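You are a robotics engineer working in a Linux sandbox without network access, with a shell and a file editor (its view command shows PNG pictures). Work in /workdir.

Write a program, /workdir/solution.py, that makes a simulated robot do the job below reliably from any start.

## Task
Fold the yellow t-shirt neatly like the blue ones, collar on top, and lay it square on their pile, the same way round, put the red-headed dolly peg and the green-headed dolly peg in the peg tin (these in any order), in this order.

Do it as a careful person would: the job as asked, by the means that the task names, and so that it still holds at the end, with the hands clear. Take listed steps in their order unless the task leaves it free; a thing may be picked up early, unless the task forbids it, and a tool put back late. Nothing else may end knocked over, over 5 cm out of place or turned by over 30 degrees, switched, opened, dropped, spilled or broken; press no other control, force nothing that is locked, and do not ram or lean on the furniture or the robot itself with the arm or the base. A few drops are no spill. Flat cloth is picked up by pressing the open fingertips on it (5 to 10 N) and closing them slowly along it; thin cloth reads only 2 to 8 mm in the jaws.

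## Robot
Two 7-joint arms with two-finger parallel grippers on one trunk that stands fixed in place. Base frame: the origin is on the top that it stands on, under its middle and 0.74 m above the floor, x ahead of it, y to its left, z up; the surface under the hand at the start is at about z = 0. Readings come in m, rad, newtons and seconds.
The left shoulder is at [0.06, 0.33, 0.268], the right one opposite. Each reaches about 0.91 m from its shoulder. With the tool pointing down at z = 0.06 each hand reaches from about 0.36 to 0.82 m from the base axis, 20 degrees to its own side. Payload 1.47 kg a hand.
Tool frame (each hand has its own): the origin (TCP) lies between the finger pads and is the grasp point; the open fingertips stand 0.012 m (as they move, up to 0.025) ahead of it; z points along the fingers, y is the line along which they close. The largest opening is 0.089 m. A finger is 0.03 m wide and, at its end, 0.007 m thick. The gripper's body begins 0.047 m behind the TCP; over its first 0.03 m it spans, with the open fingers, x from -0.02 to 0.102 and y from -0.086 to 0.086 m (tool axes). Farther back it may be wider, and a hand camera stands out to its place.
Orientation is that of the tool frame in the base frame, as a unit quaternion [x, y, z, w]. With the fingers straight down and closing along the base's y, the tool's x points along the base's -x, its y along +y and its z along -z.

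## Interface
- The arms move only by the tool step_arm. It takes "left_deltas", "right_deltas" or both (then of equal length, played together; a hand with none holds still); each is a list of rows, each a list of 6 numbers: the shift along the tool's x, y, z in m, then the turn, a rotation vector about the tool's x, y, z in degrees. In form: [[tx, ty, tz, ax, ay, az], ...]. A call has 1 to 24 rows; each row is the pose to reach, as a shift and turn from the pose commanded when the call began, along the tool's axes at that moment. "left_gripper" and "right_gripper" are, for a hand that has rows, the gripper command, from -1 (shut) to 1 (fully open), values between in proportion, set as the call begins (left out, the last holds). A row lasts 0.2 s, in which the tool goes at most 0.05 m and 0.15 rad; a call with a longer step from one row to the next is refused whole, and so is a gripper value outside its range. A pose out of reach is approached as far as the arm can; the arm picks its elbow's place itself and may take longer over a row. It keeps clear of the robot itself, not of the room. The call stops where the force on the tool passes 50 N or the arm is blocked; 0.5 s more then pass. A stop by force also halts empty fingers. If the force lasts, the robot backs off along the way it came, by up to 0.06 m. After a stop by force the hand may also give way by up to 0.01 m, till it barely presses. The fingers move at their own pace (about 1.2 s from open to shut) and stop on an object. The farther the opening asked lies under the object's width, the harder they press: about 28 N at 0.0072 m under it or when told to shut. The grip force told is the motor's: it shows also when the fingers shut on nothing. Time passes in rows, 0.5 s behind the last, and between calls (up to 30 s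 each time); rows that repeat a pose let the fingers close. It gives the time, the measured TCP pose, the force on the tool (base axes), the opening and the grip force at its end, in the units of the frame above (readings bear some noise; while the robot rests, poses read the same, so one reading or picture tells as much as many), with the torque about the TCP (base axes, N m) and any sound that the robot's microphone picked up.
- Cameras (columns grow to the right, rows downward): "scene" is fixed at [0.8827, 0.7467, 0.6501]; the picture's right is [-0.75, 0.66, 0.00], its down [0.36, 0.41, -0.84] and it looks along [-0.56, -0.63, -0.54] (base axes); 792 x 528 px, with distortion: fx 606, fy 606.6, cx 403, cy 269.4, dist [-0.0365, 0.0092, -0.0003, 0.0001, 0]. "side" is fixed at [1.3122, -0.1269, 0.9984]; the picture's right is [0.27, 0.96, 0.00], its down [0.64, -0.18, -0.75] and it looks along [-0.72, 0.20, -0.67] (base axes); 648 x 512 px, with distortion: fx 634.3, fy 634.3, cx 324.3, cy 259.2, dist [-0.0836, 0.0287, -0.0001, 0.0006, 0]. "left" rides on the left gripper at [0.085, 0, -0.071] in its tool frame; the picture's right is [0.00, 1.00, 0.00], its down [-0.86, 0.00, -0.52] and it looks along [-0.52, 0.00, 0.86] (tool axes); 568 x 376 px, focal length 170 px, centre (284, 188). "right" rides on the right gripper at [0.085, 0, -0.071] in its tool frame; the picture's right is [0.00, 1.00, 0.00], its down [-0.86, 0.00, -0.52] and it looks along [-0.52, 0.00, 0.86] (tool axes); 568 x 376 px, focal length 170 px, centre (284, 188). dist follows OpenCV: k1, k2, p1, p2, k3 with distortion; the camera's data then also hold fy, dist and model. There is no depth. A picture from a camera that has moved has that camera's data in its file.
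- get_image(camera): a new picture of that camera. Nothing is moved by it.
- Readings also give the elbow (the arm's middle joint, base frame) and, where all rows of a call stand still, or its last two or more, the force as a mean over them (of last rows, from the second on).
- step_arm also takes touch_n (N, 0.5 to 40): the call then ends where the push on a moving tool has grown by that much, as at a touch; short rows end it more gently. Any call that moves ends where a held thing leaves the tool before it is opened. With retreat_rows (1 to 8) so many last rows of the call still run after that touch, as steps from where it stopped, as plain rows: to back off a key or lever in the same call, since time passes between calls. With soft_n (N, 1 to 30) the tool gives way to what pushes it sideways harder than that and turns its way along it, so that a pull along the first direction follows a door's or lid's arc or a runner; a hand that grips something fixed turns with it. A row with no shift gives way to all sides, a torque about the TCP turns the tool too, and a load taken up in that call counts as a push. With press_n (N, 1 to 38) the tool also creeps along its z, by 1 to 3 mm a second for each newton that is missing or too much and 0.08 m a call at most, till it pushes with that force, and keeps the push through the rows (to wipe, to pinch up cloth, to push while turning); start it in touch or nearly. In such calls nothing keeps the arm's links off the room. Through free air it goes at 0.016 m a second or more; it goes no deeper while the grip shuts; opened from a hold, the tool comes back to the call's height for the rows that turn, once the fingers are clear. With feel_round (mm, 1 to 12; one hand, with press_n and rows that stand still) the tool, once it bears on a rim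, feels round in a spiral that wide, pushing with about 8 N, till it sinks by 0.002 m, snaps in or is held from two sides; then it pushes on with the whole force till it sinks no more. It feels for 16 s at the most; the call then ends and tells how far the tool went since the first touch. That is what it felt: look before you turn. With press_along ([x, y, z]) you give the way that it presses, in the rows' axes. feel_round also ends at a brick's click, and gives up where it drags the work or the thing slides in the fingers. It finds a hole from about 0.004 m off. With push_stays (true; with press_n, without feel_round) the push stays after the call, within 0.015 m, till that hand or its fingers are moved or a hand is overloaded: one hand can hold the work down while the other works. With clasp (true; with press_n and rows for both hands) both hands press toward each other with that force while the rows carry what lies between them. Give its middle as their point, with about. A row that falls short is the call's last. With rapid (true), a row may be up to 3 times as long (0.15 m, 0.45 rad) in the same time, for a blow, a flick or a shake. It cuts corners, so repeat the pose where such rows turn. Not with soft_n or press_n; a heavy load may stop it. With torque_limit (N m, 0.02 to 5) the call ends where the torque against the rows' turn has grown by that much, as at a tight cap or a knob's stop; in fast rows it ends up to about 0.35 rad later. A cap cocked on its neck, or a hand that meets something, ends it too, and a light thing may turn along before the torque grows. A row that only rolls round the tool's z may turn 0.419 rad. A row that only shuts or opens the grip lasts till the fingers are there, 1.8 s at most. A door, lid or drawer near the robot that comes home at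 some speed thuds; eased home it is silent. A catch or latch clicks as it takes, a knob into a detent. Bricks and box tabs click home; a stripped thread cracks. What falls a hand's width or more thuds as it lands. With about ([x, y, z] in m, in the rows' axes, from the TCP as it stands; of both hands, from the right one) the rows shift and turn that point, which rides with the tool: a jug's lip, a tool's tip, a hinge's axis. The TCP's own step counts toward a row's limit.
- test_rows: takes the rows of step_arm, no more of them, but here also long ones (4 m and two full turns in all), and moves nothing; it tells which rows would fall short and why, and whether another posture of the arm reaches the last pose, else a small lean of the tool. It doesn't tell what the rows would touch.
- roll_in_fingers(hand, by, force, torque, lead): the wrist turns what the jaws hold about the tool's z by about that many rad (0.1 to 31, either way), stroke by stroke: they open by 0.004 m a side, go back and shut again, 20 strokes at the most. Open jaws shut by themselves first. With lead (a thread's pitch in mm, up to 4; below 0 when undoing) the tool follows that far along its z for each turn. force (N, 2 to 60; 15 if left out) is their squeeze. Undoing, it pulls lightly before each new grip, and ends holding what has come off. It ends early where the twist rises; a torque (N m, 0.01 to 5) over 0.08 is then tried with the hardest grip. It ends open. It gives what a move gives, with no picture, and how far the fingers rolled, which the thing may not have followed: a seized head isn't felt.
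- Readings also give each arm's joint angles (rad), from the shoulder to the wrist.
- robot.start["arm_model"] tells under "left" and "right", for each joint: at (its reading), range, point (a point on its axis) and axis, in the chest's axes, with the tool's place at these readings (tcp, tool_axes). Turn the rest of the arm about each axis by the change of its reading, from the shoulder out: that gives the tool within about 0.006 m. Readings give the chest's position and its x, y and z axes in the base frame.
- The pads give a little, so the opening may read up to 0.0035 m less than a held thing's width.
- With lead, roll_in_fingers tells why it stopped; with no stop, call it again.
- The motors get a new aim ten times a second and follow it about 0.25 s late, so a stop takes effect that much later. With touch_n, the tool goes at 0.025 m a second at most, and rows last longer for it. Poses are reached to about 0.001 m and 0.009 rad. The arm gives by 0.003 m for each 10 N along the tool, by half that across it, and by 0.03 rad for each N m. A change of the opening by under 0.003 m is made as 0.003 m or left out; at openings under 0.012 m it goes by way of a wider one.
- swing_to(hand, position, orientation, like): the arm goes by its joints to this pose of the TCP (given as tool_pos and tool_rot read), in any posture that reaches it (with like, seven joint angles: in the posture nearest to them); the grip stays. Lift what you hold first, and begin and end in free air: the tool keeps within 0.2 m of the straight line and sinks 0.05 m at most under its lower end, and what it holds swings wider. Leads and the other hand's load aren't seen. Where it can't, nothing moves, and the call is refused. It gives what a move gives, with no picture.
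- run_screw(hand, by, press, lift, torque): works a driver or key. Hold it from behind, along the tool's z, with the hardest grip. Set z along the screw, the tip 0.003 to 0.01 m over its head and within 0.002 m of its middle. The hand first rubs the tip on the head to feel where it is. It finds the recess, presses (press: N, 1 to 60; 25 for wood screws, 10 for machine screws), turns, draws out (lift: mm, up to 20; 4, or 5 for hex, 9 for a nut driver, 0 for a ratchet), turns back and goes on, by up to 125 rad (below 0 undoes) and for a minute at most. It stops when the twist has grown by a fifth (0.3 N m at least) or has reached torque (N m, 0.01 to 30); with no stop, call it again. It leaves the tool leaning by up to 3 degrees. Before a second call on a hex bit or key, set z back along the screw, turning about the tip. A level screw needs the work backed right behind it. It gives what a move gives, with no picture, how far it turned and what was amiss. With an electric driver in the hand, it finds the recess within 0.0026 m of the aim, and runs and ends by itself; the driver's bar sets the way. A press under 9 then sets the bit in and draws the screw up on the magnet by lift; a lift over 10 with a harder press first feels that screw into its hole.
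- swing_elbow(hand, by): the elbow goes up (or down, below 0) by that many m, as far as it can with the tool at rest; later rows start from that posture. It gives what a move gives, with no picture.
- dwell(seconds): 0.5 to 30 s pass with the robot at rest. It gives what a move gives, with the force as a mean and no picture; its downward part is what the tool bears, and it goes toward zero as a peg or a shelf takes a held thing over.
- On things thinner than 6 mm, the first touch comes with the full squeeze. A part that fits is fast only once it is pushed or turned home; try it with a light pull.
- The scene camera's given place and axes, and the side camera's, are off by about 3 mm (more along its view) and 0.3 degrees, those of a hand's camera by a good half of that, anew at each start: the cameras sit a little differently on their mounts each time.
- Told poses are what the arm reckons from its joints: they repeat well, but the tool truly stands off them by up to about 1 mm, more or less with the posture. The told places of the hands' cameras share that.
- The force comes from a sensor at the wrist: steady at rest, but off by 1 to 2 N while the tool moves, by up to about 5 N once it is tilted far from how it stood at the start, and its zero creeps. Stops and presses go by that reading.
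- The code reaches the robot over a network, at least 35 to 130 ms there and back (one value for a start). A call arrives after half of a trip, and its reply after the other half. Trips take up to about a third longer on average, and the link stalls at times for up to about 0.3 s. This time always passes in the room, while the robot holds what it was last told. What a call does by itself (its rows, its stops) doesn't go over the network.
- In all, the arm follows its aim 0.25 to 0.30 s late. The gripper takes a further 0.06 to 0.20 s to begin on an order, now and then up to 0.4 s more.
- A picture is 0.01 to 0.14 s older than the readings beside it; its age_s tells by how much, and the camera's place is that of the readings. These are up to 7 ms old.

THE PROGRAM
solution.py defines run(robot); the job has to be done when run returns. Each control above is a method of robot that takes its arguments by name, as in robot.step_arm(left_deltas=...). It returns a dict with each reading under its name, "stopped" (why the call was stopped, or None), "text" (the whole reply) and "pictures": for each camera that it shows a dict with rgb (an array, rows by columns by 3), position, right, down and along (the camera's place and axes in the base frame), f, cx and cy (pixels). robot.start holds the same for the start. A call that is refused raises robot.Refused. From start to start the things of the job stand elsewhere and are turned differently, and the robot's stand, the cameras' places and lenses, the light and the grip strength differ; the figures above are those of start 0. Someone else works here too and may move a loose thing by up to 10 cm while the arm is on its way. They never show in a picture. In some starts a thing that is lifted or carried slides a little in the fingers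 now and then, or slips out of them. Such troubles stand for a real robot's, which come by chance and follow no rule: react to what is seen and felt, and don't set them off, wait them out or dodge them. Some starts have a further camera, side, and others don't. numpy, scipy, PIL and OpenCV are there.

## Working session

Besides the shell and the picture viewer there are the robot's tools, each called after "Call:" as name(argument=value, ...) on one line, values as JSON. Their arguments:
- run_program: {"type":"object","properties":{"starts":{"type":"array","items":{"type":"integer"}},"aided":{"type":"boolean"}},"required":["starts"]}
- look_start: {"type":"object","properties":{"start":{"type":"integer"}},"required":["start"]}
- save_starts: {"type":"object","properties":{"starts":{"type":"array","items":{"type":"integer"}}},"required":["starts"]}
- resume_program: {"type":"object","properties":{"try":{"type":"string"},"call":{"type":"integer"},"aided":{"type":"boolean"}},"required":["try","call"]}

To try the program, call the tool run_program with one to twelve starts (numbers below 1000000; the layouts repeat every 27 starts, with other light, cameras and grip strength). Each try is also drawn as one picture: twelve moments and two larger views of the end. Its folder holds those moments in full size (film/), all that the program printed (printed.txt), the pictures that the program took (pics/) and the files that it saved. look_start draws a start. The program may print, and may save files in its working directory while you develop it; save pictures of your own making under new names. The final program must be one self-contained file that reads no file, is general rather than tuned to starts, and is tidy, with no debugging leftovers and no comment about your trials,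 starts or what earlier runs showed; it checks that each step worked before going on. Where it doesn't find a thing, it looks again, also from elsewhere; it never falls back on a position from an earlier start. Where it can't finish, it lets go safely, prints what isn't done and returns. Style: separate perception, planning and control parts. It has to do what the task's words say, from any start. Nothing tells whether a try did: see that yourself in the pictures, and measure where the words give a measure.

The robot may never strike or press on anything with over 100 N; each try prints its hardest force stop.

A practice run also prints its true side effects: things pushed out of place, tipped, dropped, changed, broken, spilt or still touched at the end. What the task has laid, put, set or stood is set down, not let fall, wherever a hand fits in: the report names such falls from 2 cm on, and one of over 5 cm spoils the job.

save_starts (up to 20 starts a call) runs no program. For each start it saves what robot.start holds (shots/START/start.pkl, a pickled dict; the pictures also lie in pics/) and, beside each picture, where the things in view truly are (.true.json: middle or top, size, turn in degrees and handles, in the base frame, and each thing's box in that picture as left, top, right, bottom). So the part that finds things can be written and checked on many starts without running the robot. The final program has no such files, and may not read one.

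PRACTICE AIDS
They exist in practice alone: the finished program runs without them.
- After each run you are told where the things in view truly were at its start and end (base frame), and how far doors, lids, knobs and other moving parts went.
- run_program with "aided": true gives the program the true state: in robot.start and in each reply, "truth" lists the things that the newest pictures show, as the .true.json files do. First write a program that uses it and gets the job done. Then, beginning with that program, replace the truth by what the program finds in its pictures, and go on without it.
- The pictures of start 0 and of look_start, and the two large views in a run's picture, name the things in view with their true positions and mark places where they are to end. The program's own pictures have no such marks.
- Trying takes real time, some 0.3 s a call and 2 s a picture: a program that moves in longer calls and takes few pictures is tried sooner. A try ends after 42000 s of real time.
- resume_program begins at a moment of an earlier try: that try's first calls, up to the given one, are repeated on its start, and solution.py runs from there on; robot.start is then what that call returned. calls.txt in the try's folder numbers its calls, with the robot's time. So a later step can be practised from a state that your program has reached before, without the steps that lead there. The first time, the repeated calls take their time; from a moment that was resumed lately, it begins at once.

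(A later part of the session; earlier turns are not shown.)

```bash
cd /workdir; ls dev runs | head -100; cat dev/base.py
```

```text
dev:
base.py
base0.py
cam.py
e1.py
e2.py
e3.py
e4.py
e5.py
e6.py
layouts.py
mock.py
mont.py
p2.py
p3.py
perc.py
sheet.py
tops.py
truth.py
variants.py

runs:
003_start0
004_start0
004_start1
004_start12
004_start7
005_start3
006_start0
006_start1
006_start11
006_start12
006_start16
006_start18
006_start20
006_start23
006_start24
006_start26
006_start3
006_start7
007_start26
008_start0
009_start26
010_start26
011_start27
011_start28
011_start29
011_start30
011_start31
011_start32
011_start33
011_start34
011_start35
011_start36
011_start37
011_start38
import numpy as np, cv2, time, pickle, json
from scipy.spatial.transform import Rotation as Rot

DOWN = np.diag([-1., 1., -1.])
SH = {'left': np.array([0.06, 0.33]), 'right': np.array([0.06, -0.33])}
HANDS=('left','right')
LOG = open('log.txt', 'w')
def say(*a): print(*a, file=LOG, flush=True)
def unit(v): v=np.asarray(v,float); return v/np.linalg.norm(v)
def ang(v): return float(np.degrees(np.arctan2(v[1],v[0])))
def dirn(a): return np.array([np.cos(np.radians(a)),np.sin(np.radians(a))])
def P(xy, z, yaw, lean=(0,0)): return np.array([xy[0],xy[1],z,yaw,lean[0],lean[1]],float)
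def rot_of(q): return (Rot.from_rotvec([q[5],-q[4],0],degrees=True)*Rot.from_euler('z',q[3],degrees=True)).as_matrix()@DOWN
def wrap(h,q):
    q=np.array(q,float); b=ang(q[:2]-SH[h]); q[3]=b+(q[3]-b)%360; return q
def opening(w): return float(np.clip(2*w/0.089-1,-1,1))

class Bot:
    def __init__(s, robot):
        s.r = robot; s.last = robot.start; s.n = 0; s.t0=time.time()
    def pose(s, h):
        return np.array(s.last[h+'_tool_pos']), Rot.from_quat(s.last[h+'_tool_rot']).as_matrix()
    def q(s,h):
        p,R=s.pose(h); z=R[:,2]; n=np.hypot(z[0],z[1])
        lean=z[:2]/max(n,1e-9)*np.degrees(np.arctan2(n,-z[2]))
        R2=Rot.from_rotvec([lean[1],-lean[0],0],degrees=True).as_matrix().T@R@DOWN
        yaw=ang(R2[:,0]); j7=np.degrees(s.last[h+'_joint angles'][6])*(1 if h=='left' else -1)
        guess=ang(p[:2]-SH[h])+180+j7
        yaw+=360*round((guess-yaw)/360)
        return np.r_[p,yaw,lean]
    def log(s, tag):
        l=s.last
        say(f"[{time.time()-s.t0:.0f}s t={l['t']:.1f} c{s.n}] {tag}", *[f"{h[0]}:{np.round(l[h+'_tool_pos'],3)} F{np.round(l[h+'_contact_force'],1)} w{l[h+'_width']*1000:.1f}" for h in HANDS], (l['stopped'] or '')[:60])
    def rows(s, h, Q):
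        p0,R0 = s.pose(h)
        return [list(map(float,np.r_[R0.T@(q[:3]-p0), np.degrees(Rot.from_matrix(R0.T@rot_of(q)).as_rotvec())])) for q in Q]
    def plan(s, goals, step=0.045, turn=0.14):
        ways={h:[s.q(h)]+[wrap(h,q) for q in (g if isinstance(g,list) else [g])] for h,g in goals.items()}
        paths={h:[] for h in ways}
        for k in range(len(next(iter(ways.values())))-1):
            n=1
            st=step[k] if isinstance(step,list) else step
            for w in ways.values():
                d=w[k+1]-w[k]
                n=max(n,int(np.ceil(np.linalg.norm(d[:3])/st)),int(np.ceil(np.radians(np.linalg.norm(d[3:])*(1.2 if np.linalg.norm(d[4:])>5 and abs(d[3])>5 else 1))/turn)))
            for h,w in ways.items(): paths[h]+=[w[k]+(w[k+1]-w[k])*i/n for i in range(1,n+1)]
        return paths
    def play(s, paths, grip=None, tag='play', **kw):
        n = len(next(iter(paths.values())))
        for i in range(0,n,24):
            a = {h+'_deltas': s.rows(h,Q[i:i+24]) for h,Q in paths.items()}
            for h in paths:
                g = grip.get(h) if isinstance(grip,dict) else grip
                if g is not None: a[h+'_gripper']=opening(g)
            s.last = s.r.step_arm(**a, **kw); s.n+=1; s.log(tag)
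            if s.last['stopped']: break
            if 'press_n' not in kw and max(np.linalg.norm(s.pose(h)[0]-Q[min(i+23,n-1)][:3]) for h,Q in paths.items())>0.008:
                say('   SHORT:',[t for t in s.last['text'].split('\n') if not t.startswith(('left_','right_','chest','t:'))], s.last['left_joint angles'], s.last['right_joint angles']); 
        return s.last
    def go(s, goals, step=0.045, grip=None, hold=0, tag='go', **kw):
        if kw.get('rapid'): paths=s.plan(goals,step,0.4)
        else: paths=s.plan(goals,step)
        for h in paths: paths[h]+=[paths[h][-1]]*hold
        return s.play(paths,grip,tag,**kw)
    def still(s, hands, n=1, grip=None, tag='still', **kw):
        return s.play({h:[s.q(h)]*n for h in hands},grip,tag,**kw)
    def shot(s, cam, tag=''):
        if cam not in s.r.start['pictures'] and cam=='side' and not getattr(s,'side',False): cam='scene'
        r = s.r.get_image(camera=cam); s.n+=1
        s.rep=r
        t=things(r).get('yellow t-shirt')
        if t: s.shirt=t
        say(f'   c{s.n} shot {cam} {tag}',{k:t[k] for k in ('own_corners','neck','lies_open','top_z')} if t else '')
        return r['pictures'][cam]
def things(rep):
    T=rep.get('truth',[]); T=T if isinstance(T,list) else T['things']
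    out={}
    for t in T:
        if 'centre' in t and (t['name'] not in out or t['centre'][2]>out[t['name']]['centre'][2]): out[t['name']]=t
    return out
```

```bash
cd /workdir; cat dev/perc.py; echo ------; cat dev/e4.py; echo ------; cat dev/e5.py
```

```text
CELL=0.002
def project(cam, points):
    d=points-np.asarray(cam['position']); depth=d@np.asarray(cam['along']); safe=np.maximum(depth,1e-6)
    u=cam['f']*(d@np.asarray(cam['right']))/safe+cam['cx']; v=cam['f']*(d@np.asarray(cam['down']))/safe+cam['cy']
    return np.where(depth>0.01,u,-1e4),np.where(depth>0.01,v,-1e4)
def chroma(rgb):
    x=np.log(cv2.GaussianBlur(rgb.astype('f4'),(0,0),0.8)+4)
    return np.dstack([x[...,0]-x[...,1],x[...,2]-x[...,1]])
XS,YS=np.arange(0.0,0.8,CELL),np.arange(-0.65,0.75,CELL)
GRID=np.dstack(np.meshgrid(XS,YS,indexing='ij'))
def rectify(cam,image,z,fill=0):
    u,v=project(cam,np.dstack([GRID,np.full(GRID.shape[:2],z)]))
    return cv2.remap(image,u.astype('f4'),v.astype('f4'),cv2.INTER_LINEAR,borderValue=fill)
def table_colour(cam):
    c=rectify(cam,chroma(cam['rgb']),0).reshape(-1,2)
    g=c[(c[:,0]<-0.15)&(c[:,1]<0.06)&(c[:,1]>-0.3)]
    return np.median(g,0)
def cloth_points(cam,z,table):
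    c=rectify(cam,chroma(cam['rgb'])-table.astype('f4'),z)
    sure=((c[...,1]<-0.43)&(c[...,0]>0.25)).astype('u1')
    sure=cv2.morphologyEx(sure,cv2.MORPH_OPEN,np.ones((5,5),'u1'))
    n,lab,st,_=cv2.connectedComponentsWithStats(sure)
    core=(lab==1+np.argmax(st[1:,4])).astype('u1')
    m=(cv2.dilate(core,np.ones((5,5),'u1'))>0)&(c[...,1]<-0.33)|(core>0)
    from scipy.ndimage import binary_fill_holes
    return GRID[binary_fill_holes(m)]
def left_of(u): return np.array([-u[1],u[0]])
def extent(pts,origin,u,half=0.012):
    d=pts-origin; s=d[np.abs(d@left_of(u))<half]@u
    return float(np.percentile(s,99.5)) if len(s) else 0.0
def box(pts,hint,spread=30):
    best=None
    for a in np.arange(ang(hint)-spread,ang(hint)+spread,0.5):
        u=dirn(a); lo,hi=np.percentile(pts[::3]@np.array([u,left_of(u)]).T,[1.5,98.5],axis=0)
        if best is None or np.prod(hi-lo)<best[0]: best=(np.prod(hi-lo),u,lo,hi)
    _,u,lo,hi=best; m=(lo+hi)/2
    return m[0]*u+m[1]*left_of(u),u,(hi-lo)/0.97
------
def pinch(b,goals,w,force=7,pre=None):
    up={h:q+[0,0,0.035,0,0,0] for h,q in goals.items()}
    if pre: b.go({h:pre[h]+[goals[h]] for h in goals},grip=w,tag='approach')
    else: b.go({h:[up[h],goals[h]] for h in goals},grip=w,tag='approach')
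    b.still(list(goals),3,press_n=force,tag='press')
    b.still(list(goals),1,grip=0,press_n=force,tag='close')
def look(b,yc,tag):
    b.go({'right':P((0.27,yc),0.36,180,(15,0)),'left':P((0.35,yc+0.33),0.3,180)},grip=0.089,step=0.1,rapid=True,tag='look')
    b.shot('right',tag); b.shot('scene',tag)
def run(robot):
    b=Bot(robot); L=layout_of(robot); T=things(robot.start); y=T['yellow t-shirt']; b.side='side' in robot.start['pictures']
    V={0:('a','hemx',.04,'t'),1:('a','hemx',.03,'r'),3:('a','hemy',.04,'t'),7:('a','collar',.03,'t'),11:('a','hemx',.04,'r'),12:('a','shoulder',.03,'t'),
       16:('a','collar',.04,'r'),18:('b','hemx',.04,'t'),20:('b','hemy',.04,'r'),23:('a','shoulder',.04,'r'),24:('a','hemx',.05,'t'),26:('a','hemy',.03,'r')}[L]
    say('layout',L,V)
    yc=max(T['peg board']['centre'][1]-0.31,-0.07) if V[0]=='a' else T['peg board']['centre'][1]-0.31
    A=np.array(y['own_corners'][2][:2]);B=np.array(y['own_corners'][3][:2]); cen=np.array(y['centre'][:2])
    da,db=unit(A-cen),unit(B-cen)
    yawA=ang(da)-90; yawB=ang(db)+(180 if V[3]=='t' else 90)
    gA=A-0.02*da+0.008*dirn(ang(da)+90); gB=B-0.015*db
    if L in (18,24):
        b.go({'left':P(gB+0.08*db,0.2,yawB),'right':P((0.3,-0.3),0.25,yawA)},grip=0.04,step=0.1,rapid=True)
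        pinch(b,{'left':P(gB,0.031,yawB)},0.04,pre={'left':[P(gB+0.05*db,0.045,yawB)]})
        gB=gB+0.15*db
        b.go({'left':P(gB,0.04,yawB)},step=0.03,tag='drag')
        b.shot('right','dragged'); y=b.shirt
        A=np.array(y['own_corners'][2][:2]); cen=np.array(y['centre'][:2]); da=unit(A-cen); yawA=ang(da)-90; gA=A-0.02*da+0.008*dirn(ang(da)+90)
        pinch(b,{'right':P(gA,0.031,yawA)},0.04)
    else:
        b.go({'left':P(gB+0.08*db,0.2,yawB),'right':P(gA+0.0*da,0.2,yawA)},grip=0.04,step=0.1,rapid=True)
        pinch(b,{'left':P(gB,0.031,yawB),'right':P(gA,0.031,yawA)},0.04,pre={'left':[P(gB+0.05*db,0.045,yawB)],'right':[P(gA+0.005*da,0.06,yawA)]})
    yl=270 if V[3]=='t' else 180
    x0=0.42 if V[0]=='a' else 0.33
    b.go({'left':[P(gB+0.02*db,0.17,yawB),P((x0,yc+0.17),0.36,yl)],'right':[P(gA+[0.01,0],0.17,yawA),P((x0,yc-0.17),0.36,180)]},tag='lift')
    b.go({'left':P((x0,yc+0.24),0.36,yl),'right':P((x0,yc-0.24),0.36,180)},step=0.01,touch_n=2.0,tag='stretch')
    b.shot('scene','hang')
    yL,yR=b.q('left')[1]-0.004,b.q('right')[1]+0.004
    if V[0]=='a': W=[(0.58,0.33,15,0),(0.53,0.27,10,0),(0.33,0.10,0,0),(0.24,0.07,0,0.02)]
    else: W=[(0.24,0.33,0,0),(0.26,0.27,0,0),(0.42,0.11,0,0),(0.48,0.09,0,0.03)]
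    b.go({'left':[P((x,yL-i),z,yl,(l,0)) for x,z,l,i in W],'right':[P((x,yR+i),z,180,(l,0)) for x,z,l,i in W]},tag='lay')
    up=[0,0,0.12,0,0,0]
    b.play({h:[b.q(h)]*3+[b.q(h)+np.array(up)*k/3 for k in (1,2,3)] for h in HANDS},grip=0.04,tag='release')
    look(b,yc,'S1')
    y=b.shirt; C=np.array(y['own_corners'])[:,:2]; N=np.array(y['neck'][:2]); w=V[2]
    if V[1].startswith('hem'):
        Hr,Hl=sorted(C[:2],key=lambda p:p[1]); e=unit(Hl-Hr); out=np.array([e[1],-e[0]])
        if out@((Hl+Hr)/2-N)<0: out=-out
        if V[1]=='hemx':
            gl=Hl-0.017*e-(w/2)*out; gr=Hr+0.017*e-(w/2)*out; yl=ang(e)+180; yr=ang(e); Yl,Yr=270,90
        else:
            gl=Hl-(w/2)*e-0.017*out; gr=Hr+(w/2)*e-0.017*out; yl=yr=ang(e)+90; Yl=Yr=180
        if V[1]=='hemx': yl,yr,Yl,Yr=yr,yl,90,270
        b.go({'left':P(gl,0.12,yl),'right':P(gr,0.12,yr)},grip=w,step=0.1,rapid=True)
        pinch(b,{'left':P(gl,0.031,yl),'right':P(gr,0.031,yr)},w)
        b.shot('left','held');b.shot('right','held')
        d=np.linalg.norm(gl-gr)/2; m=(gl+gr)/2
        xl=m[0]-0.12 if V[0]=='a' else m[0]
        b.go({'left':[P((xl,yc+d),0.3,Yl),P((0.25,yc+d),0.45,Yl)],'right':[P((xl,yc-d),0.3,Yr),P((0.25,yc-d),0.45,Yr)]},tag='lift')
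        b.go({'left':P((0.25,yc+0.17),0.45,Yl),'right':P((0.25,yc-0.17),0.45,Yr)},step=0.01,touch_n=1.5,tag='stretch')
        b.shot('scene','hang2')
        yL,yR=b.q('left')[1]-0.004,b.q('right')[1]+0.004
        W=[(0.10,0.43),(0.14,0.38),(0.44,0.09),(0.51,0.035)]
        b.go({'left':[P((x,yL),z,Yl) for x,z in W],'right':[P((x,yR),z,Yr) for x,z in W]},tag='lay')
        b.play({h:[b.q(h)]*3+[b.q(h)+np.array(up)*k/3 for k in (1,2,3)] for h in HANDS},grip=w,tag='release')
    elif V[1]=='collar':
        g=N-[w/2+0.008,0]
        b.go({'right':P(g,0.12,270)},grip=w,step=0.1,rapid=True)
        pinch(b,{'right':P(g,0.034,270)},w,force=5)
        b.shot('right','held')
        xc=(C[2,0]+C[3,0])/2; r=g[0]-xc
        b.go({'right':[P((xc+r*np.cos(a),g[1]),0.035+0.7*r*np.sin(a),270) for a in np.radians([45,90,135,180])]},step=0.03,tag='flip')
        b.shot('scene','flip')
        b.play({h:[b.q(h)]*3+[b.q(h)+np.array(up)*k/3 for k in (1,2,3)] for h in ['right']},grip=w,tag='release')
    else:
        gl=N+[-w/2-0.018,0.095]; gr=N+[-w/2-0.018,-0.095]
        b.go({'left':P(gl,0.12,250),'right':P(gr,0.12,110)},grip=w,step=0.1,rapid=True)
        pinch(b,{'left':P(gl,0.034,250),'right':P(gr,0.034,110)},w,force=5)
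        b.shot('left','held');b.shot('right','held')
        b.go({'left':P((0.42,yc+0.1),0.44,250),'right':P((0.42,yc-0.1),0.44,110)},tag='lift')
        b.shot('scene','hang2')
        W=[(0.56,0.42,20),(0.52,0.36,15),(0.24,0.09,0),(0.16,0.035,0)]
        b.go({'left':[P((x,yc+0.1),z,250,(l,0)) for x,z,l in W],'right':[P((x,yc-0.1),z,110,(l,0)) for x,z,l in W]},tag='lay')
        b.play({h:[b.q(h)]*3+[b.q(h)+np.array(up)*k/3 for k in (1,2,3)] for h in HANDS},grip=w,tag='release')
    look(b,yc,'S2')
------
def pinch(b,goals,w,force=7,plain=False):
    up={h:q+[0,0,0.035,0,0,0] for h,q in goals.items()}
    b.go({h:[up[h],goals[h]] for h in goals},grip=w,tag='approach')
    b.still(list(goals),3,press_n=force,tag='press')
    if plain:
        b.still(list(goals),3,grip=0,tag='close plain')
    else: b.still(list(goals),1,grip=0,press_n=force,tag='close')
def look(b,x,yc,tag,z=0.34):
    b.go({'right':P((x,yc),z,180,(15,0)),'left':P((0.35,yc+0.33),0.25,180)},grip=0.089,step=0.1,rapid=True,tag='look')
    b.shot('right',tag); b.shot('scene',tag)
def release(b,hands,w=0.035,rise=0.09):
    b.play({h:[b.q(h)]*3+[b.q(h)+np.array([0,0,rise,0,0,0])*k/3 for k in (1,2,3)] for h in hands},grip=w,tag='release')
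def side(b,s,yc,sleeve,hem,plain):
    own,other=('left','right') if s>0 else ('right','left'); w=0.03; f=0.09
    G={};W={}
    for h,(x,edge),lean in ((own,sleeve,(-14,0)),(other,hem,(8,0))):
        g=edge-w/2+0.004; r=g-w/2-f; end=f+0.012-r+0.004
        G[h]=P((x,yc+s*g),0.033,180,lean)
        W[h]=[P((x,yc+s*(g+(end-g)*k)),0.032+zz*r+dz,180,lean) for k,zz,dz in ((0.2,0.55,0),(0.5,0.85,0.003),(0.8,0.5,0.008),(1,0,0.012))]
    b.go({h:G[h]+[0,0,0.1,0,0,0] for h in G},grip=w,step=0.1,rapid=True)
    pinch(b,G,w,plain=plain)
    b.shot(own,'held'); b.shot(other,'held')
    b.go(W,step=0.03,tag='fold')
    b.shot(own,'laid'); b.shot(other,'laid');b.shot('scene')
    release(b,HANDS)
def run(robot):
    b=Bot(robot); b.side=True; yc=-0.0533; x0=0.0925; x1=0.529
    side(b,-1,yc,(0.195,0.198),(0.505,0.160),True)
    look(b,0.27,yc,'R')
    yc-=0.008
    side(b,1,yc,(0.195,0.192),(0.505,0.160),False)
    look(b,0.27,yc,'L')
    yc+=0.008; w=0.03
    g=x1-w/2+0.003; xf=x0+0.226; r=g-w/2-xf; end=xf+0.012-r+0.008
    G={'left':P((g,yc+0.064),0.037,278,(0,-6)),'right':P((g,yc-0.064),0.037,82,(0,6))}
    b.go({h:G[h]+[0,0,0.1,0,0,0] for h in G},grip=w,step=0.1,rapid=True)
    pinch(b,G,w)
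    b.shot('left','held'); b.shot('right','held')
    W={h:[P((g+(end-g)*k,G[h][1]),0.032+zz*r+dz,G[h][3]+k*(-16 if h=='left' else 16),(l,G[h][5])) for k,zz,dz,l in ((0.2,0.55,0,0),(0.5,0.85,0.003,0),(0.8,0.5,0.012,-8),(1,0,0.022,-12))] for h in G}
    b.go(W,step=0.035,tag='fold')
    b.shot('left','laid'); b.shot('right','laid');b.shot('scene')
    release(b,HANDS)
    look(b,0.24,yc,'H',0.28)
    w=0.045; g=xf+0.012-w/2+0.003
    b.go({'right':P((0.3,yc-0.25),0.25,150,(0,20)),'left':P((g,yc),0.14,90)},grip={'left':w,'right':0.089},step=0.1,rapid=True)
    pinch(b,{'left':P((g,yc),0.045,90)},w)
    b.shot('left','held'); b.shot('right','held')
    b.go({'left':[P((g-0.04,yc),0.13,90),P((g-0.06,yc),0.34,90)]},step=0.035,tag='lift')
    b.shot('scene','hang'); b.shot('side','hang'); b.shot('right','hang')
    px,py=0.413,0.46; near=px-0.115; far=px+0.115
    b.go({'left':[P((0.33,0.2),0.35,180),P((near+0.0,py),0.34,270)],'right':[P((0.33,-0.15),0.25,160,(0,30)),P((0.38,0.0),0.25,170,(0,45))]},step=0.035,tag='carry')
    b.shot('scene','hang'); b.shot('side','hang'); b.shot('right','hang')
    b.go({'left':[P((near+0.005,py),0.30,270),P((near+0.06,py),0.255,270),P((far-0.07,py),0.15,270),P((far-0.018,py),0.092,270)]},step=0.025,tag='lay')
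    b.shot('scene','laid'); b.shot('side','laid'); b.shot('right','laid'); b.shot('left','laid')
    release(b,['left'],0.05)
    b.go({'left':P((px-0.03,py),0.26,180,(15,0))},grip=0.089,step=0.1,rapid=True)
    b.shot('left','end'); b.shot('right','end'); b.shot('side'); say(b.shirt)
```

```bash
cd /workdir; cat dev/e6.py; echo ------; cat dev/p3.py; echo -----; cat dev/mock.py
```

```text
def pinch(b,G,w,force=7):
    b.go({h:[G[h]+[0,0,0.1,0,0,0],G[h]+[0,0,0.06,0,0,0],G[h]] for h in G},grip=w,step=[0.1,0.04,0.03],rapid=True,tag='approach')
    b.still(list(G),3,press_n=force,tag='press')
    b.still(list(G),3,grip=0,tag='close')
    for h in G: b.shot(h,'held')
    assert all(b.last[h+'_width']>0.001 for h in G)
def look(b,x,yc,tag,z=0.34,zc=0.015):
    b.go({'right':P((x,yc),z,180,(15,0)),'left':P((0.35,yc+0.33),0.25,180)},grip=0.089,step=0.1,rapid=True,tag='look')
    c=b.shot('right',tag); b.shot('scene',tag); b.shot('side',tag)
    return cloth_points(c,zc,table_colour(c))
def release(b,hands,w,sweep=(0,0),rise=0.09):
    s=np.r_[sweep,0,0,0,0]; up=np.array([0,0,rise,0,0,0])
    n=3 if np.any(s) else 0
    b.play({h:[b.q(h)]*3+[b.q(h)+s*k/3 for k in range(1,n+1)]+[b.q(h)+s+up*k/3 for k in (1,2,3)] for h in hands},grip=w,tag='release')
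def reach(t,z):
    t=np.radians(t); return np.sqrt(0.638**2-(z+0.247*np.cos(t)-0.076*np.sin(t)-0.268)**2)+0.247*np.sin(t)+0.076*np.cos(t)
def fit(h,q):
    r=q[:2]-SH[h]; d=np.linalg.norm(r); r=r/d; q=q.copy(); t0=q[4:]@r; t=t0
    while t<65 and reach(t,q[2])<d: t+=1
    if t>t0: q[4:]=t*r+(q[4:]-t0*r)*max(0,1-(t-t0)/15)
    return q
def pair(mid,a,z,half,yaw,v,spread=0):
    n=dirn(a)
    return {'left':fit('left',P(mid+half*n,z,yaw,-v[0]*n+(0,-spread))),'right':fit('right',P(mid-half*n,z,yaw,v[1]*n+(0,spread)))}
def chain(L): return {h:[p[h] for p in L] for h in HANDS}
def collar_grip(pts,hint,w,half=0.07):
    c,u,size=box(pts,hint); e=left_of(u); say('box',c,u,size)
    ends=[extent(pts,c+s*half*e,u) for s in (1,-1)]; back=np.mean([extent(pts,c+s*0.05*e,-u) for s in (1,-1)])
    g=np.mean(ends)-w/2+0.002; say('ends',ends,back,'len',back+extent(pts,c,u,0.07))
    return c+g*u,u,g-w/2+back
LAY=((0,0.25),(0.03,0.21),(0.3,0.175),(0.65,0.115),(0.93,0.055),(1,0.04))
def carry(b,pts,hint,side,v,yaw0,fold,u2,zs,high,a1,sweep=0,w=0.04):
    g,u,D=collar_grip(pts,hint,w); a0=(ang(u)+90*side+90)%360-90; half=0.07
    yaw=lambda a:a+yaw0
    pinch(b,pair(g,a0,0.036,half,yaw(a0),v),w)
    half+=0.002; sp=lambda a,z:15*abs(np.cos(np.radians(a)))*min(1,z/0.25)
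    L=[pair(g-(1-k)*D*u,a0,z,half,yaw(a0),v,sp(a0,z)) for k,z in ((0.85,0.1),(0.45,0.2),(0.2,high))]
    m0=g-0.8*D*u
    b.go(chain(L),step=0.035,tag='lift'); b.shot('scene','hang'); b.shot('side','hang')
    L=[]
    for k in np.linspace(0,1,7)[1:]:
        a=a0+(a1-a0)*min(1,k*(1.5 if zs else 1)); L.append(pair(m0+(fold-m0)*k,a,high,half,yaw(a),v,sp(a,high)))
    b.go(chain(L),step=0.035,tag='turn'); b.shot('scene','hang'); b.shot('side','hang')
    b.go(chain([pair(fold+k*D*u2,a1,zs+z,half,yaw(a1),v,sp(a1,z)) for k,z in LAY]),step=0.025,tag='lay')
    for c in ('left','right','scene','side'): b.shot(c,'laid')
    release(b,HANDS,w,sweep*u2)
def run(robot):
    b=Bot(robot); b.side=True; yc=-0.055
    c=b.shot('right'); pts=cloth_points(c,0.01,table_colour(c))
    c,u,size=box(pts,(1,0)); e=left_of(u); w=0.035; half=0.072
    top=np.mean([extent(pts,c+s*half*e,-u) for s in (1,-1)]); hem=np.mean([extent(pts,c+s*0.06*e,u) for s in (1,-1)]); say(c,u,top,hem)
    a=ang(e); Z=((0.2,0.55,0),(0.5,0.9,0.003),(0.8,0.55,0.012),(1,0,0.02),(1,0,0.008))
    if VAR=='A':
        g=c-(top-w/2+0.003)*u; end=c+(hem+0.012-w/2-w)*u; r=np.linalg.norm(end-g)/2
        def two(m,z,k):
            yl,yr=a+160+40*k,a+20-40*k; l=-15*max(0,2*k-1)*u
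            return {'left':P(m+half*e,z,yl,(12-6*k)*dirn(yl)+l),'right':P(m-half*e,z,yr,(-10+16*k)*dirn(yr)+l)}
        pinch(b,two(g,0.034,0),w)
        b.go(chain([two(g+(end-g)*k,0.032+zz*r+dz,k) for k,zz,dz in Z]),step=0.04,tag='fold')
        for cam in ('left','right','scene','side'): b.shot(cam,'laid')
        release(b,HANDS,0.03,0.045*u)
        pts=look(b,0.38,yc,'over',0.3)
        carry(b,pts,(1,0),1,(20,12),0,np.array([0.36,yc-0.12]),np.array([0,1.]),0,0.29,180)
    else:
        w=0.026; half=0.066; shift=0.07
        g=c+(hem-w/2+0.004)*u; end=c-(top-0.012-w/2-w)*u; r=np.linalg.norm(end-g)/2
        def two(m,z,k):
            yl,yr=a+185-15*k,a-5+15*k; l=-8*max(0,2*k-1)*u
            return {'left':P(m+half*e,z,yl,6*dirn(yl)+l),'right':P(m-half*e,z,yr,6*dirn(yr)+l)}
        pinch(b,two(g,0.034,0),w); g=g+shift*u; end=end+shift*u
        b.go(chain([two(g,0.045,0)]+[two(g+(end-g)*k,0.032+zz*r+dz,k) for k,zz,dz in Z]),step=0.04,tag='fold')
        for cam in ('left','right','scene','side'): b.shot(cam,'laid')
        release(b,HANDS,0.026,-0.035*u)
        pts=look(b,0.28,yc,'over',0.3)
        carry(b,pts,(-1,0),-1,(18,4),0,np.array([0.36,yc-0.12]),np.array([0,1.]),0,0.29,180,0.045)
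    pts=look(b,0.32,yc,'quarter',0.3)
    px,py=0.413,0.46
    carry(b,pts,(0,1),-1,(12,22),180,np.array([px+0.113,py]),np.array([-1.,0]),0.05,0.32,90)
    b.go({'right':P((0.35,0.05),0.25,200,(10,40)),'left':P((px-0.03,py),0.28,180,(15,0))},grip=0.089,step=0.1,rapid=True)
    b.shot('left','end'); b.shot('right','end'); b.shot('side'); say(b.shirt)
------
def swing(b,h,q):
    q=wrap(h,q); s=-1 if h=='left' else 1; bear=ang(q[:2]-SH[h])
    like=[s*np.radians(bear),-0.2,0,1.7,0,1.4,-s*np.radians(q[3]-bear-180)]
    b.last=b.r.swing_to(hand=h,position=list(map(float,q[:3])),orientation=list(map(float,Rot.from_matrix(rot_of(q)).as_quat())),like=list(map(float,like))); b.n+=1; b.log('swing'); say(b.last[h+'_joint angles'],np.round(like,2))
def run(robot):
    b=Bot(robot); say([robot.start[h+k] for h in HANDS for k in ('_tool_pos','_joint angles')])
    swing(b,'left',P((0.36,0.36),0.36,180,(20,0))); swing(b,'right',P((0.29,-0.1),0.38,180,(20,0)))
    b.shot('right'); T=things(b.rep); b.shot('left'); T.update(things(b.rep)); json.dump(T,open('T.json','w'))
    h=np.array(T['yellow t-shirt']['centre'][:2]); p=np.array(T['folded blue t-shirt']['centre'][:2]); t=np.array(T['peg tin']['centre'][:2])
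    b.go({'right':P(h-(0.045,0),0.25,180,(25,0)),'left':P(p-(0.045,0),0.27,180,(25,0))},step=0.12,rapid=True); b.shot('right'); b.shot('left')
    b.go({'left':P(t+(0.02,0),0.19,180,(25,0))},step=0.12,rapid=True); b.shot('left')
    for k in ('red','green'):
        g=T[k+'-headed dolly peg']; yaw=90+(g['yaw']-90)%180
        b.go({'left':P(g['centre'],0.12,yaw)},grip=0.035,step=0.12,rapid=True); b.shot('left')
    b.go({'left':P(t,0.15,90)},step=0.12,rapid=True); b.shot('left')
-----
"""Kinematic stand-in for dry runs: checks row limits, crude reach and arm clearance."""
import numpy as np, pickle, json, glob, sys, os, copy
from scipy.spatial.transform import Rotation as Rot
class Refused(Exception): pass
SH={'left':np.array([0.06,0.33,0.268]),'right':np.array([0.06,-0.33,0.268])}
def skeleton(h,p,R):
    z=R[:,2]; w7=p-0.247*z; d=w7-SH[h]; rad=d-(d@z)*z; rad/=np.linalg.norm(rad)
    hor=np.r_[d[:2],0]; hor/=np.linalg.norm(hor)
    rad=hor-(hor@z)*z; rad/=np.linalg.norm(rad)
    W=w7-0.076*rad; d=W-SH[h]; D=np.linalg.norm(d); a,b=0.2977,0.3512
    x=np.clip((a*a-b*b+D*D)/(2*D),-a,a); u=d/D; up=np.array([0,0,1.])-u[2]*u; up/=np.linalg.norm(up)
    E=SH[h]+x*u+np.sqrt(a*a-x*x)*up
    S=[(E+(W-E)*t,0.055) for t in np.linspace(0,1,7)]+[(w7,0.05),(p-0.2*z,0.045),(p-0.16*z,0.045)]
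    S+=[(p+R@v,r) for v,r in (([0,0.03,-0.11],0.04),([0,-0.03,-0.11],0.04),([0,0.045,-0.06],0.02),([0,-0.045,-0.06],0.02),([0.085,0,-0.075],0.025),([-0.045,0,-0.11],0.02),([0,0,0],0.022))]
    return S,D
class Mock:
    Refused=Refused
    def __init__(s,n,truth=None):
        s.start=pickle.load(open(f'/workdir/shots/{n}/start.pkl','rb'))
        s.start['truth']=[t for f in glob.glob(f'/workdir/shots/{n}/pics/*.true.json') for t in json.load(open(f))['things']]
        s.st={k:v for k,v in s.start.items()}; s.truth=truth; s.calls=0; s.shots=0
    def step_arm(s,**a):
        s.calls+=1; st=dict(s.st); st['pictures']={}; st['stopped']=None; st['text']=''
        H=[h for h in SH if h+'_deltas' in a]; n=len(a[H[0]+'_deltas']); assert 1<=n<=24 and all(len(a[h+'_deltas'])==n for h in H)
        k=3 if a.get('rapid') else 1
        base={h:(np.array(st[h+'_tool_pos']),Rot.from_quat(st[h+'_tool_rot']).as_matrix()) for h in SH}; cur=dict(base); worst=(9,0); bad=set()
        for i in range(n):
            for h in H:
                r=np.array(a[h+'_deltas'][i]); p=base[h][0]+base[h][1]@r[:3]; R=base[h][1]@Rot.from_rotvec(r[3:],degrees=True).as_matrix()
                if np.linalg.norm(p-cur[h][0])>0.05*k+1e-6 or Rot.from_matrix(cur[h][1].T@R).magnitude()>0.15*k+1e-6: raise Refused(f'row {i} too long {np.linalg.norm(p-cur[h][0])} {Rot.from_matrix(cur[h][1].T@R).magnitude()}')
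                bear=lambda p:np.arctan2(p[1]-SH[h][1],p[0]-SH[h][0])
                dy=Rot.from_matrix(R@cur[h][1].T).as_rotvec()[2]-(bear(p)-bear(cur[h][0]))
                J=list(st[h+'_joint angles']); J[6]+=dy*(1 if h=='left' else -1); st[h+'_joint angles']=J
                if abs(J[6])>3.0: bad.add(h+' j7')
                cur[h]=(p,R); D=skeleton(h,p,R)[1]
                if D>0.645: bad.add(f'{h} far')
                if D<0.14: bad.add(f'{h} near')
            A,B=skeleton('left',*cur['left'])[0],skeleton('right',*cur['right'])[0]
            c=min(np.linalg.norm(p-q)-r-t for p,r in A for q,t in B); worst=min(worst,(c,i))
        if worst[0]<0.02 or bad: print(f'  call {s.calls}: clearance {worst[0]:.3f} row {worst[1]}',bad,{h:cur[h][0].round(2) for h in H})
        for h in H:
            st[h+'_tool_pos']=list(cur[h][0]); st[h+'_tool_rot']=list(Rot.from_matrix(cur[h][1]).as_quat())
            if h+'_gripper' in a:
                assert -1<=a[h+'_gripper']<=1; st[h+'_width']=max(0.004,(a[h+'_gripper']+1)/2*0.089)
        st['t']+=0.2*n+0.6; s.st=st; return st
    def get_image(s,camera):
        s.shots+=1; r=dict(s.st); r['pictures']={camera:s.start['pictures'][camera]}
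        r['truth']=s.truth(s) if s.truth else s.start['truth']; return r
    def dwell(s,seconds): return s.st
    def test_rows(s,**a): return {'text':'every row is in reach'}
def flat(xn,xh,yc,xs):
    return [{'name':'yellow t-shirt','centre':[0.3,yc,0],'own_corners':[[xh,yc+0.14,0],[xh,yc-0.14,0],[xs,yc-0.22,0],[xs,yc+0.22,0]],'neck':[xn,yc,0],'lies_open':1,'top_z':0.01}]
def dry(starts,truth,path='/workdir/solution.py'):
    os.makedirs('/workdir/tmp/dry',exist_ok=True); os.chdir('/workdir/tmp/dry')
    for n in starts:
        g={}; exec(compile(open(path).read(),path,'exec'),g); m=Mock(n,truth); print('start',n); g['run'](m); print('  t',round(m.st['t'],1))
```

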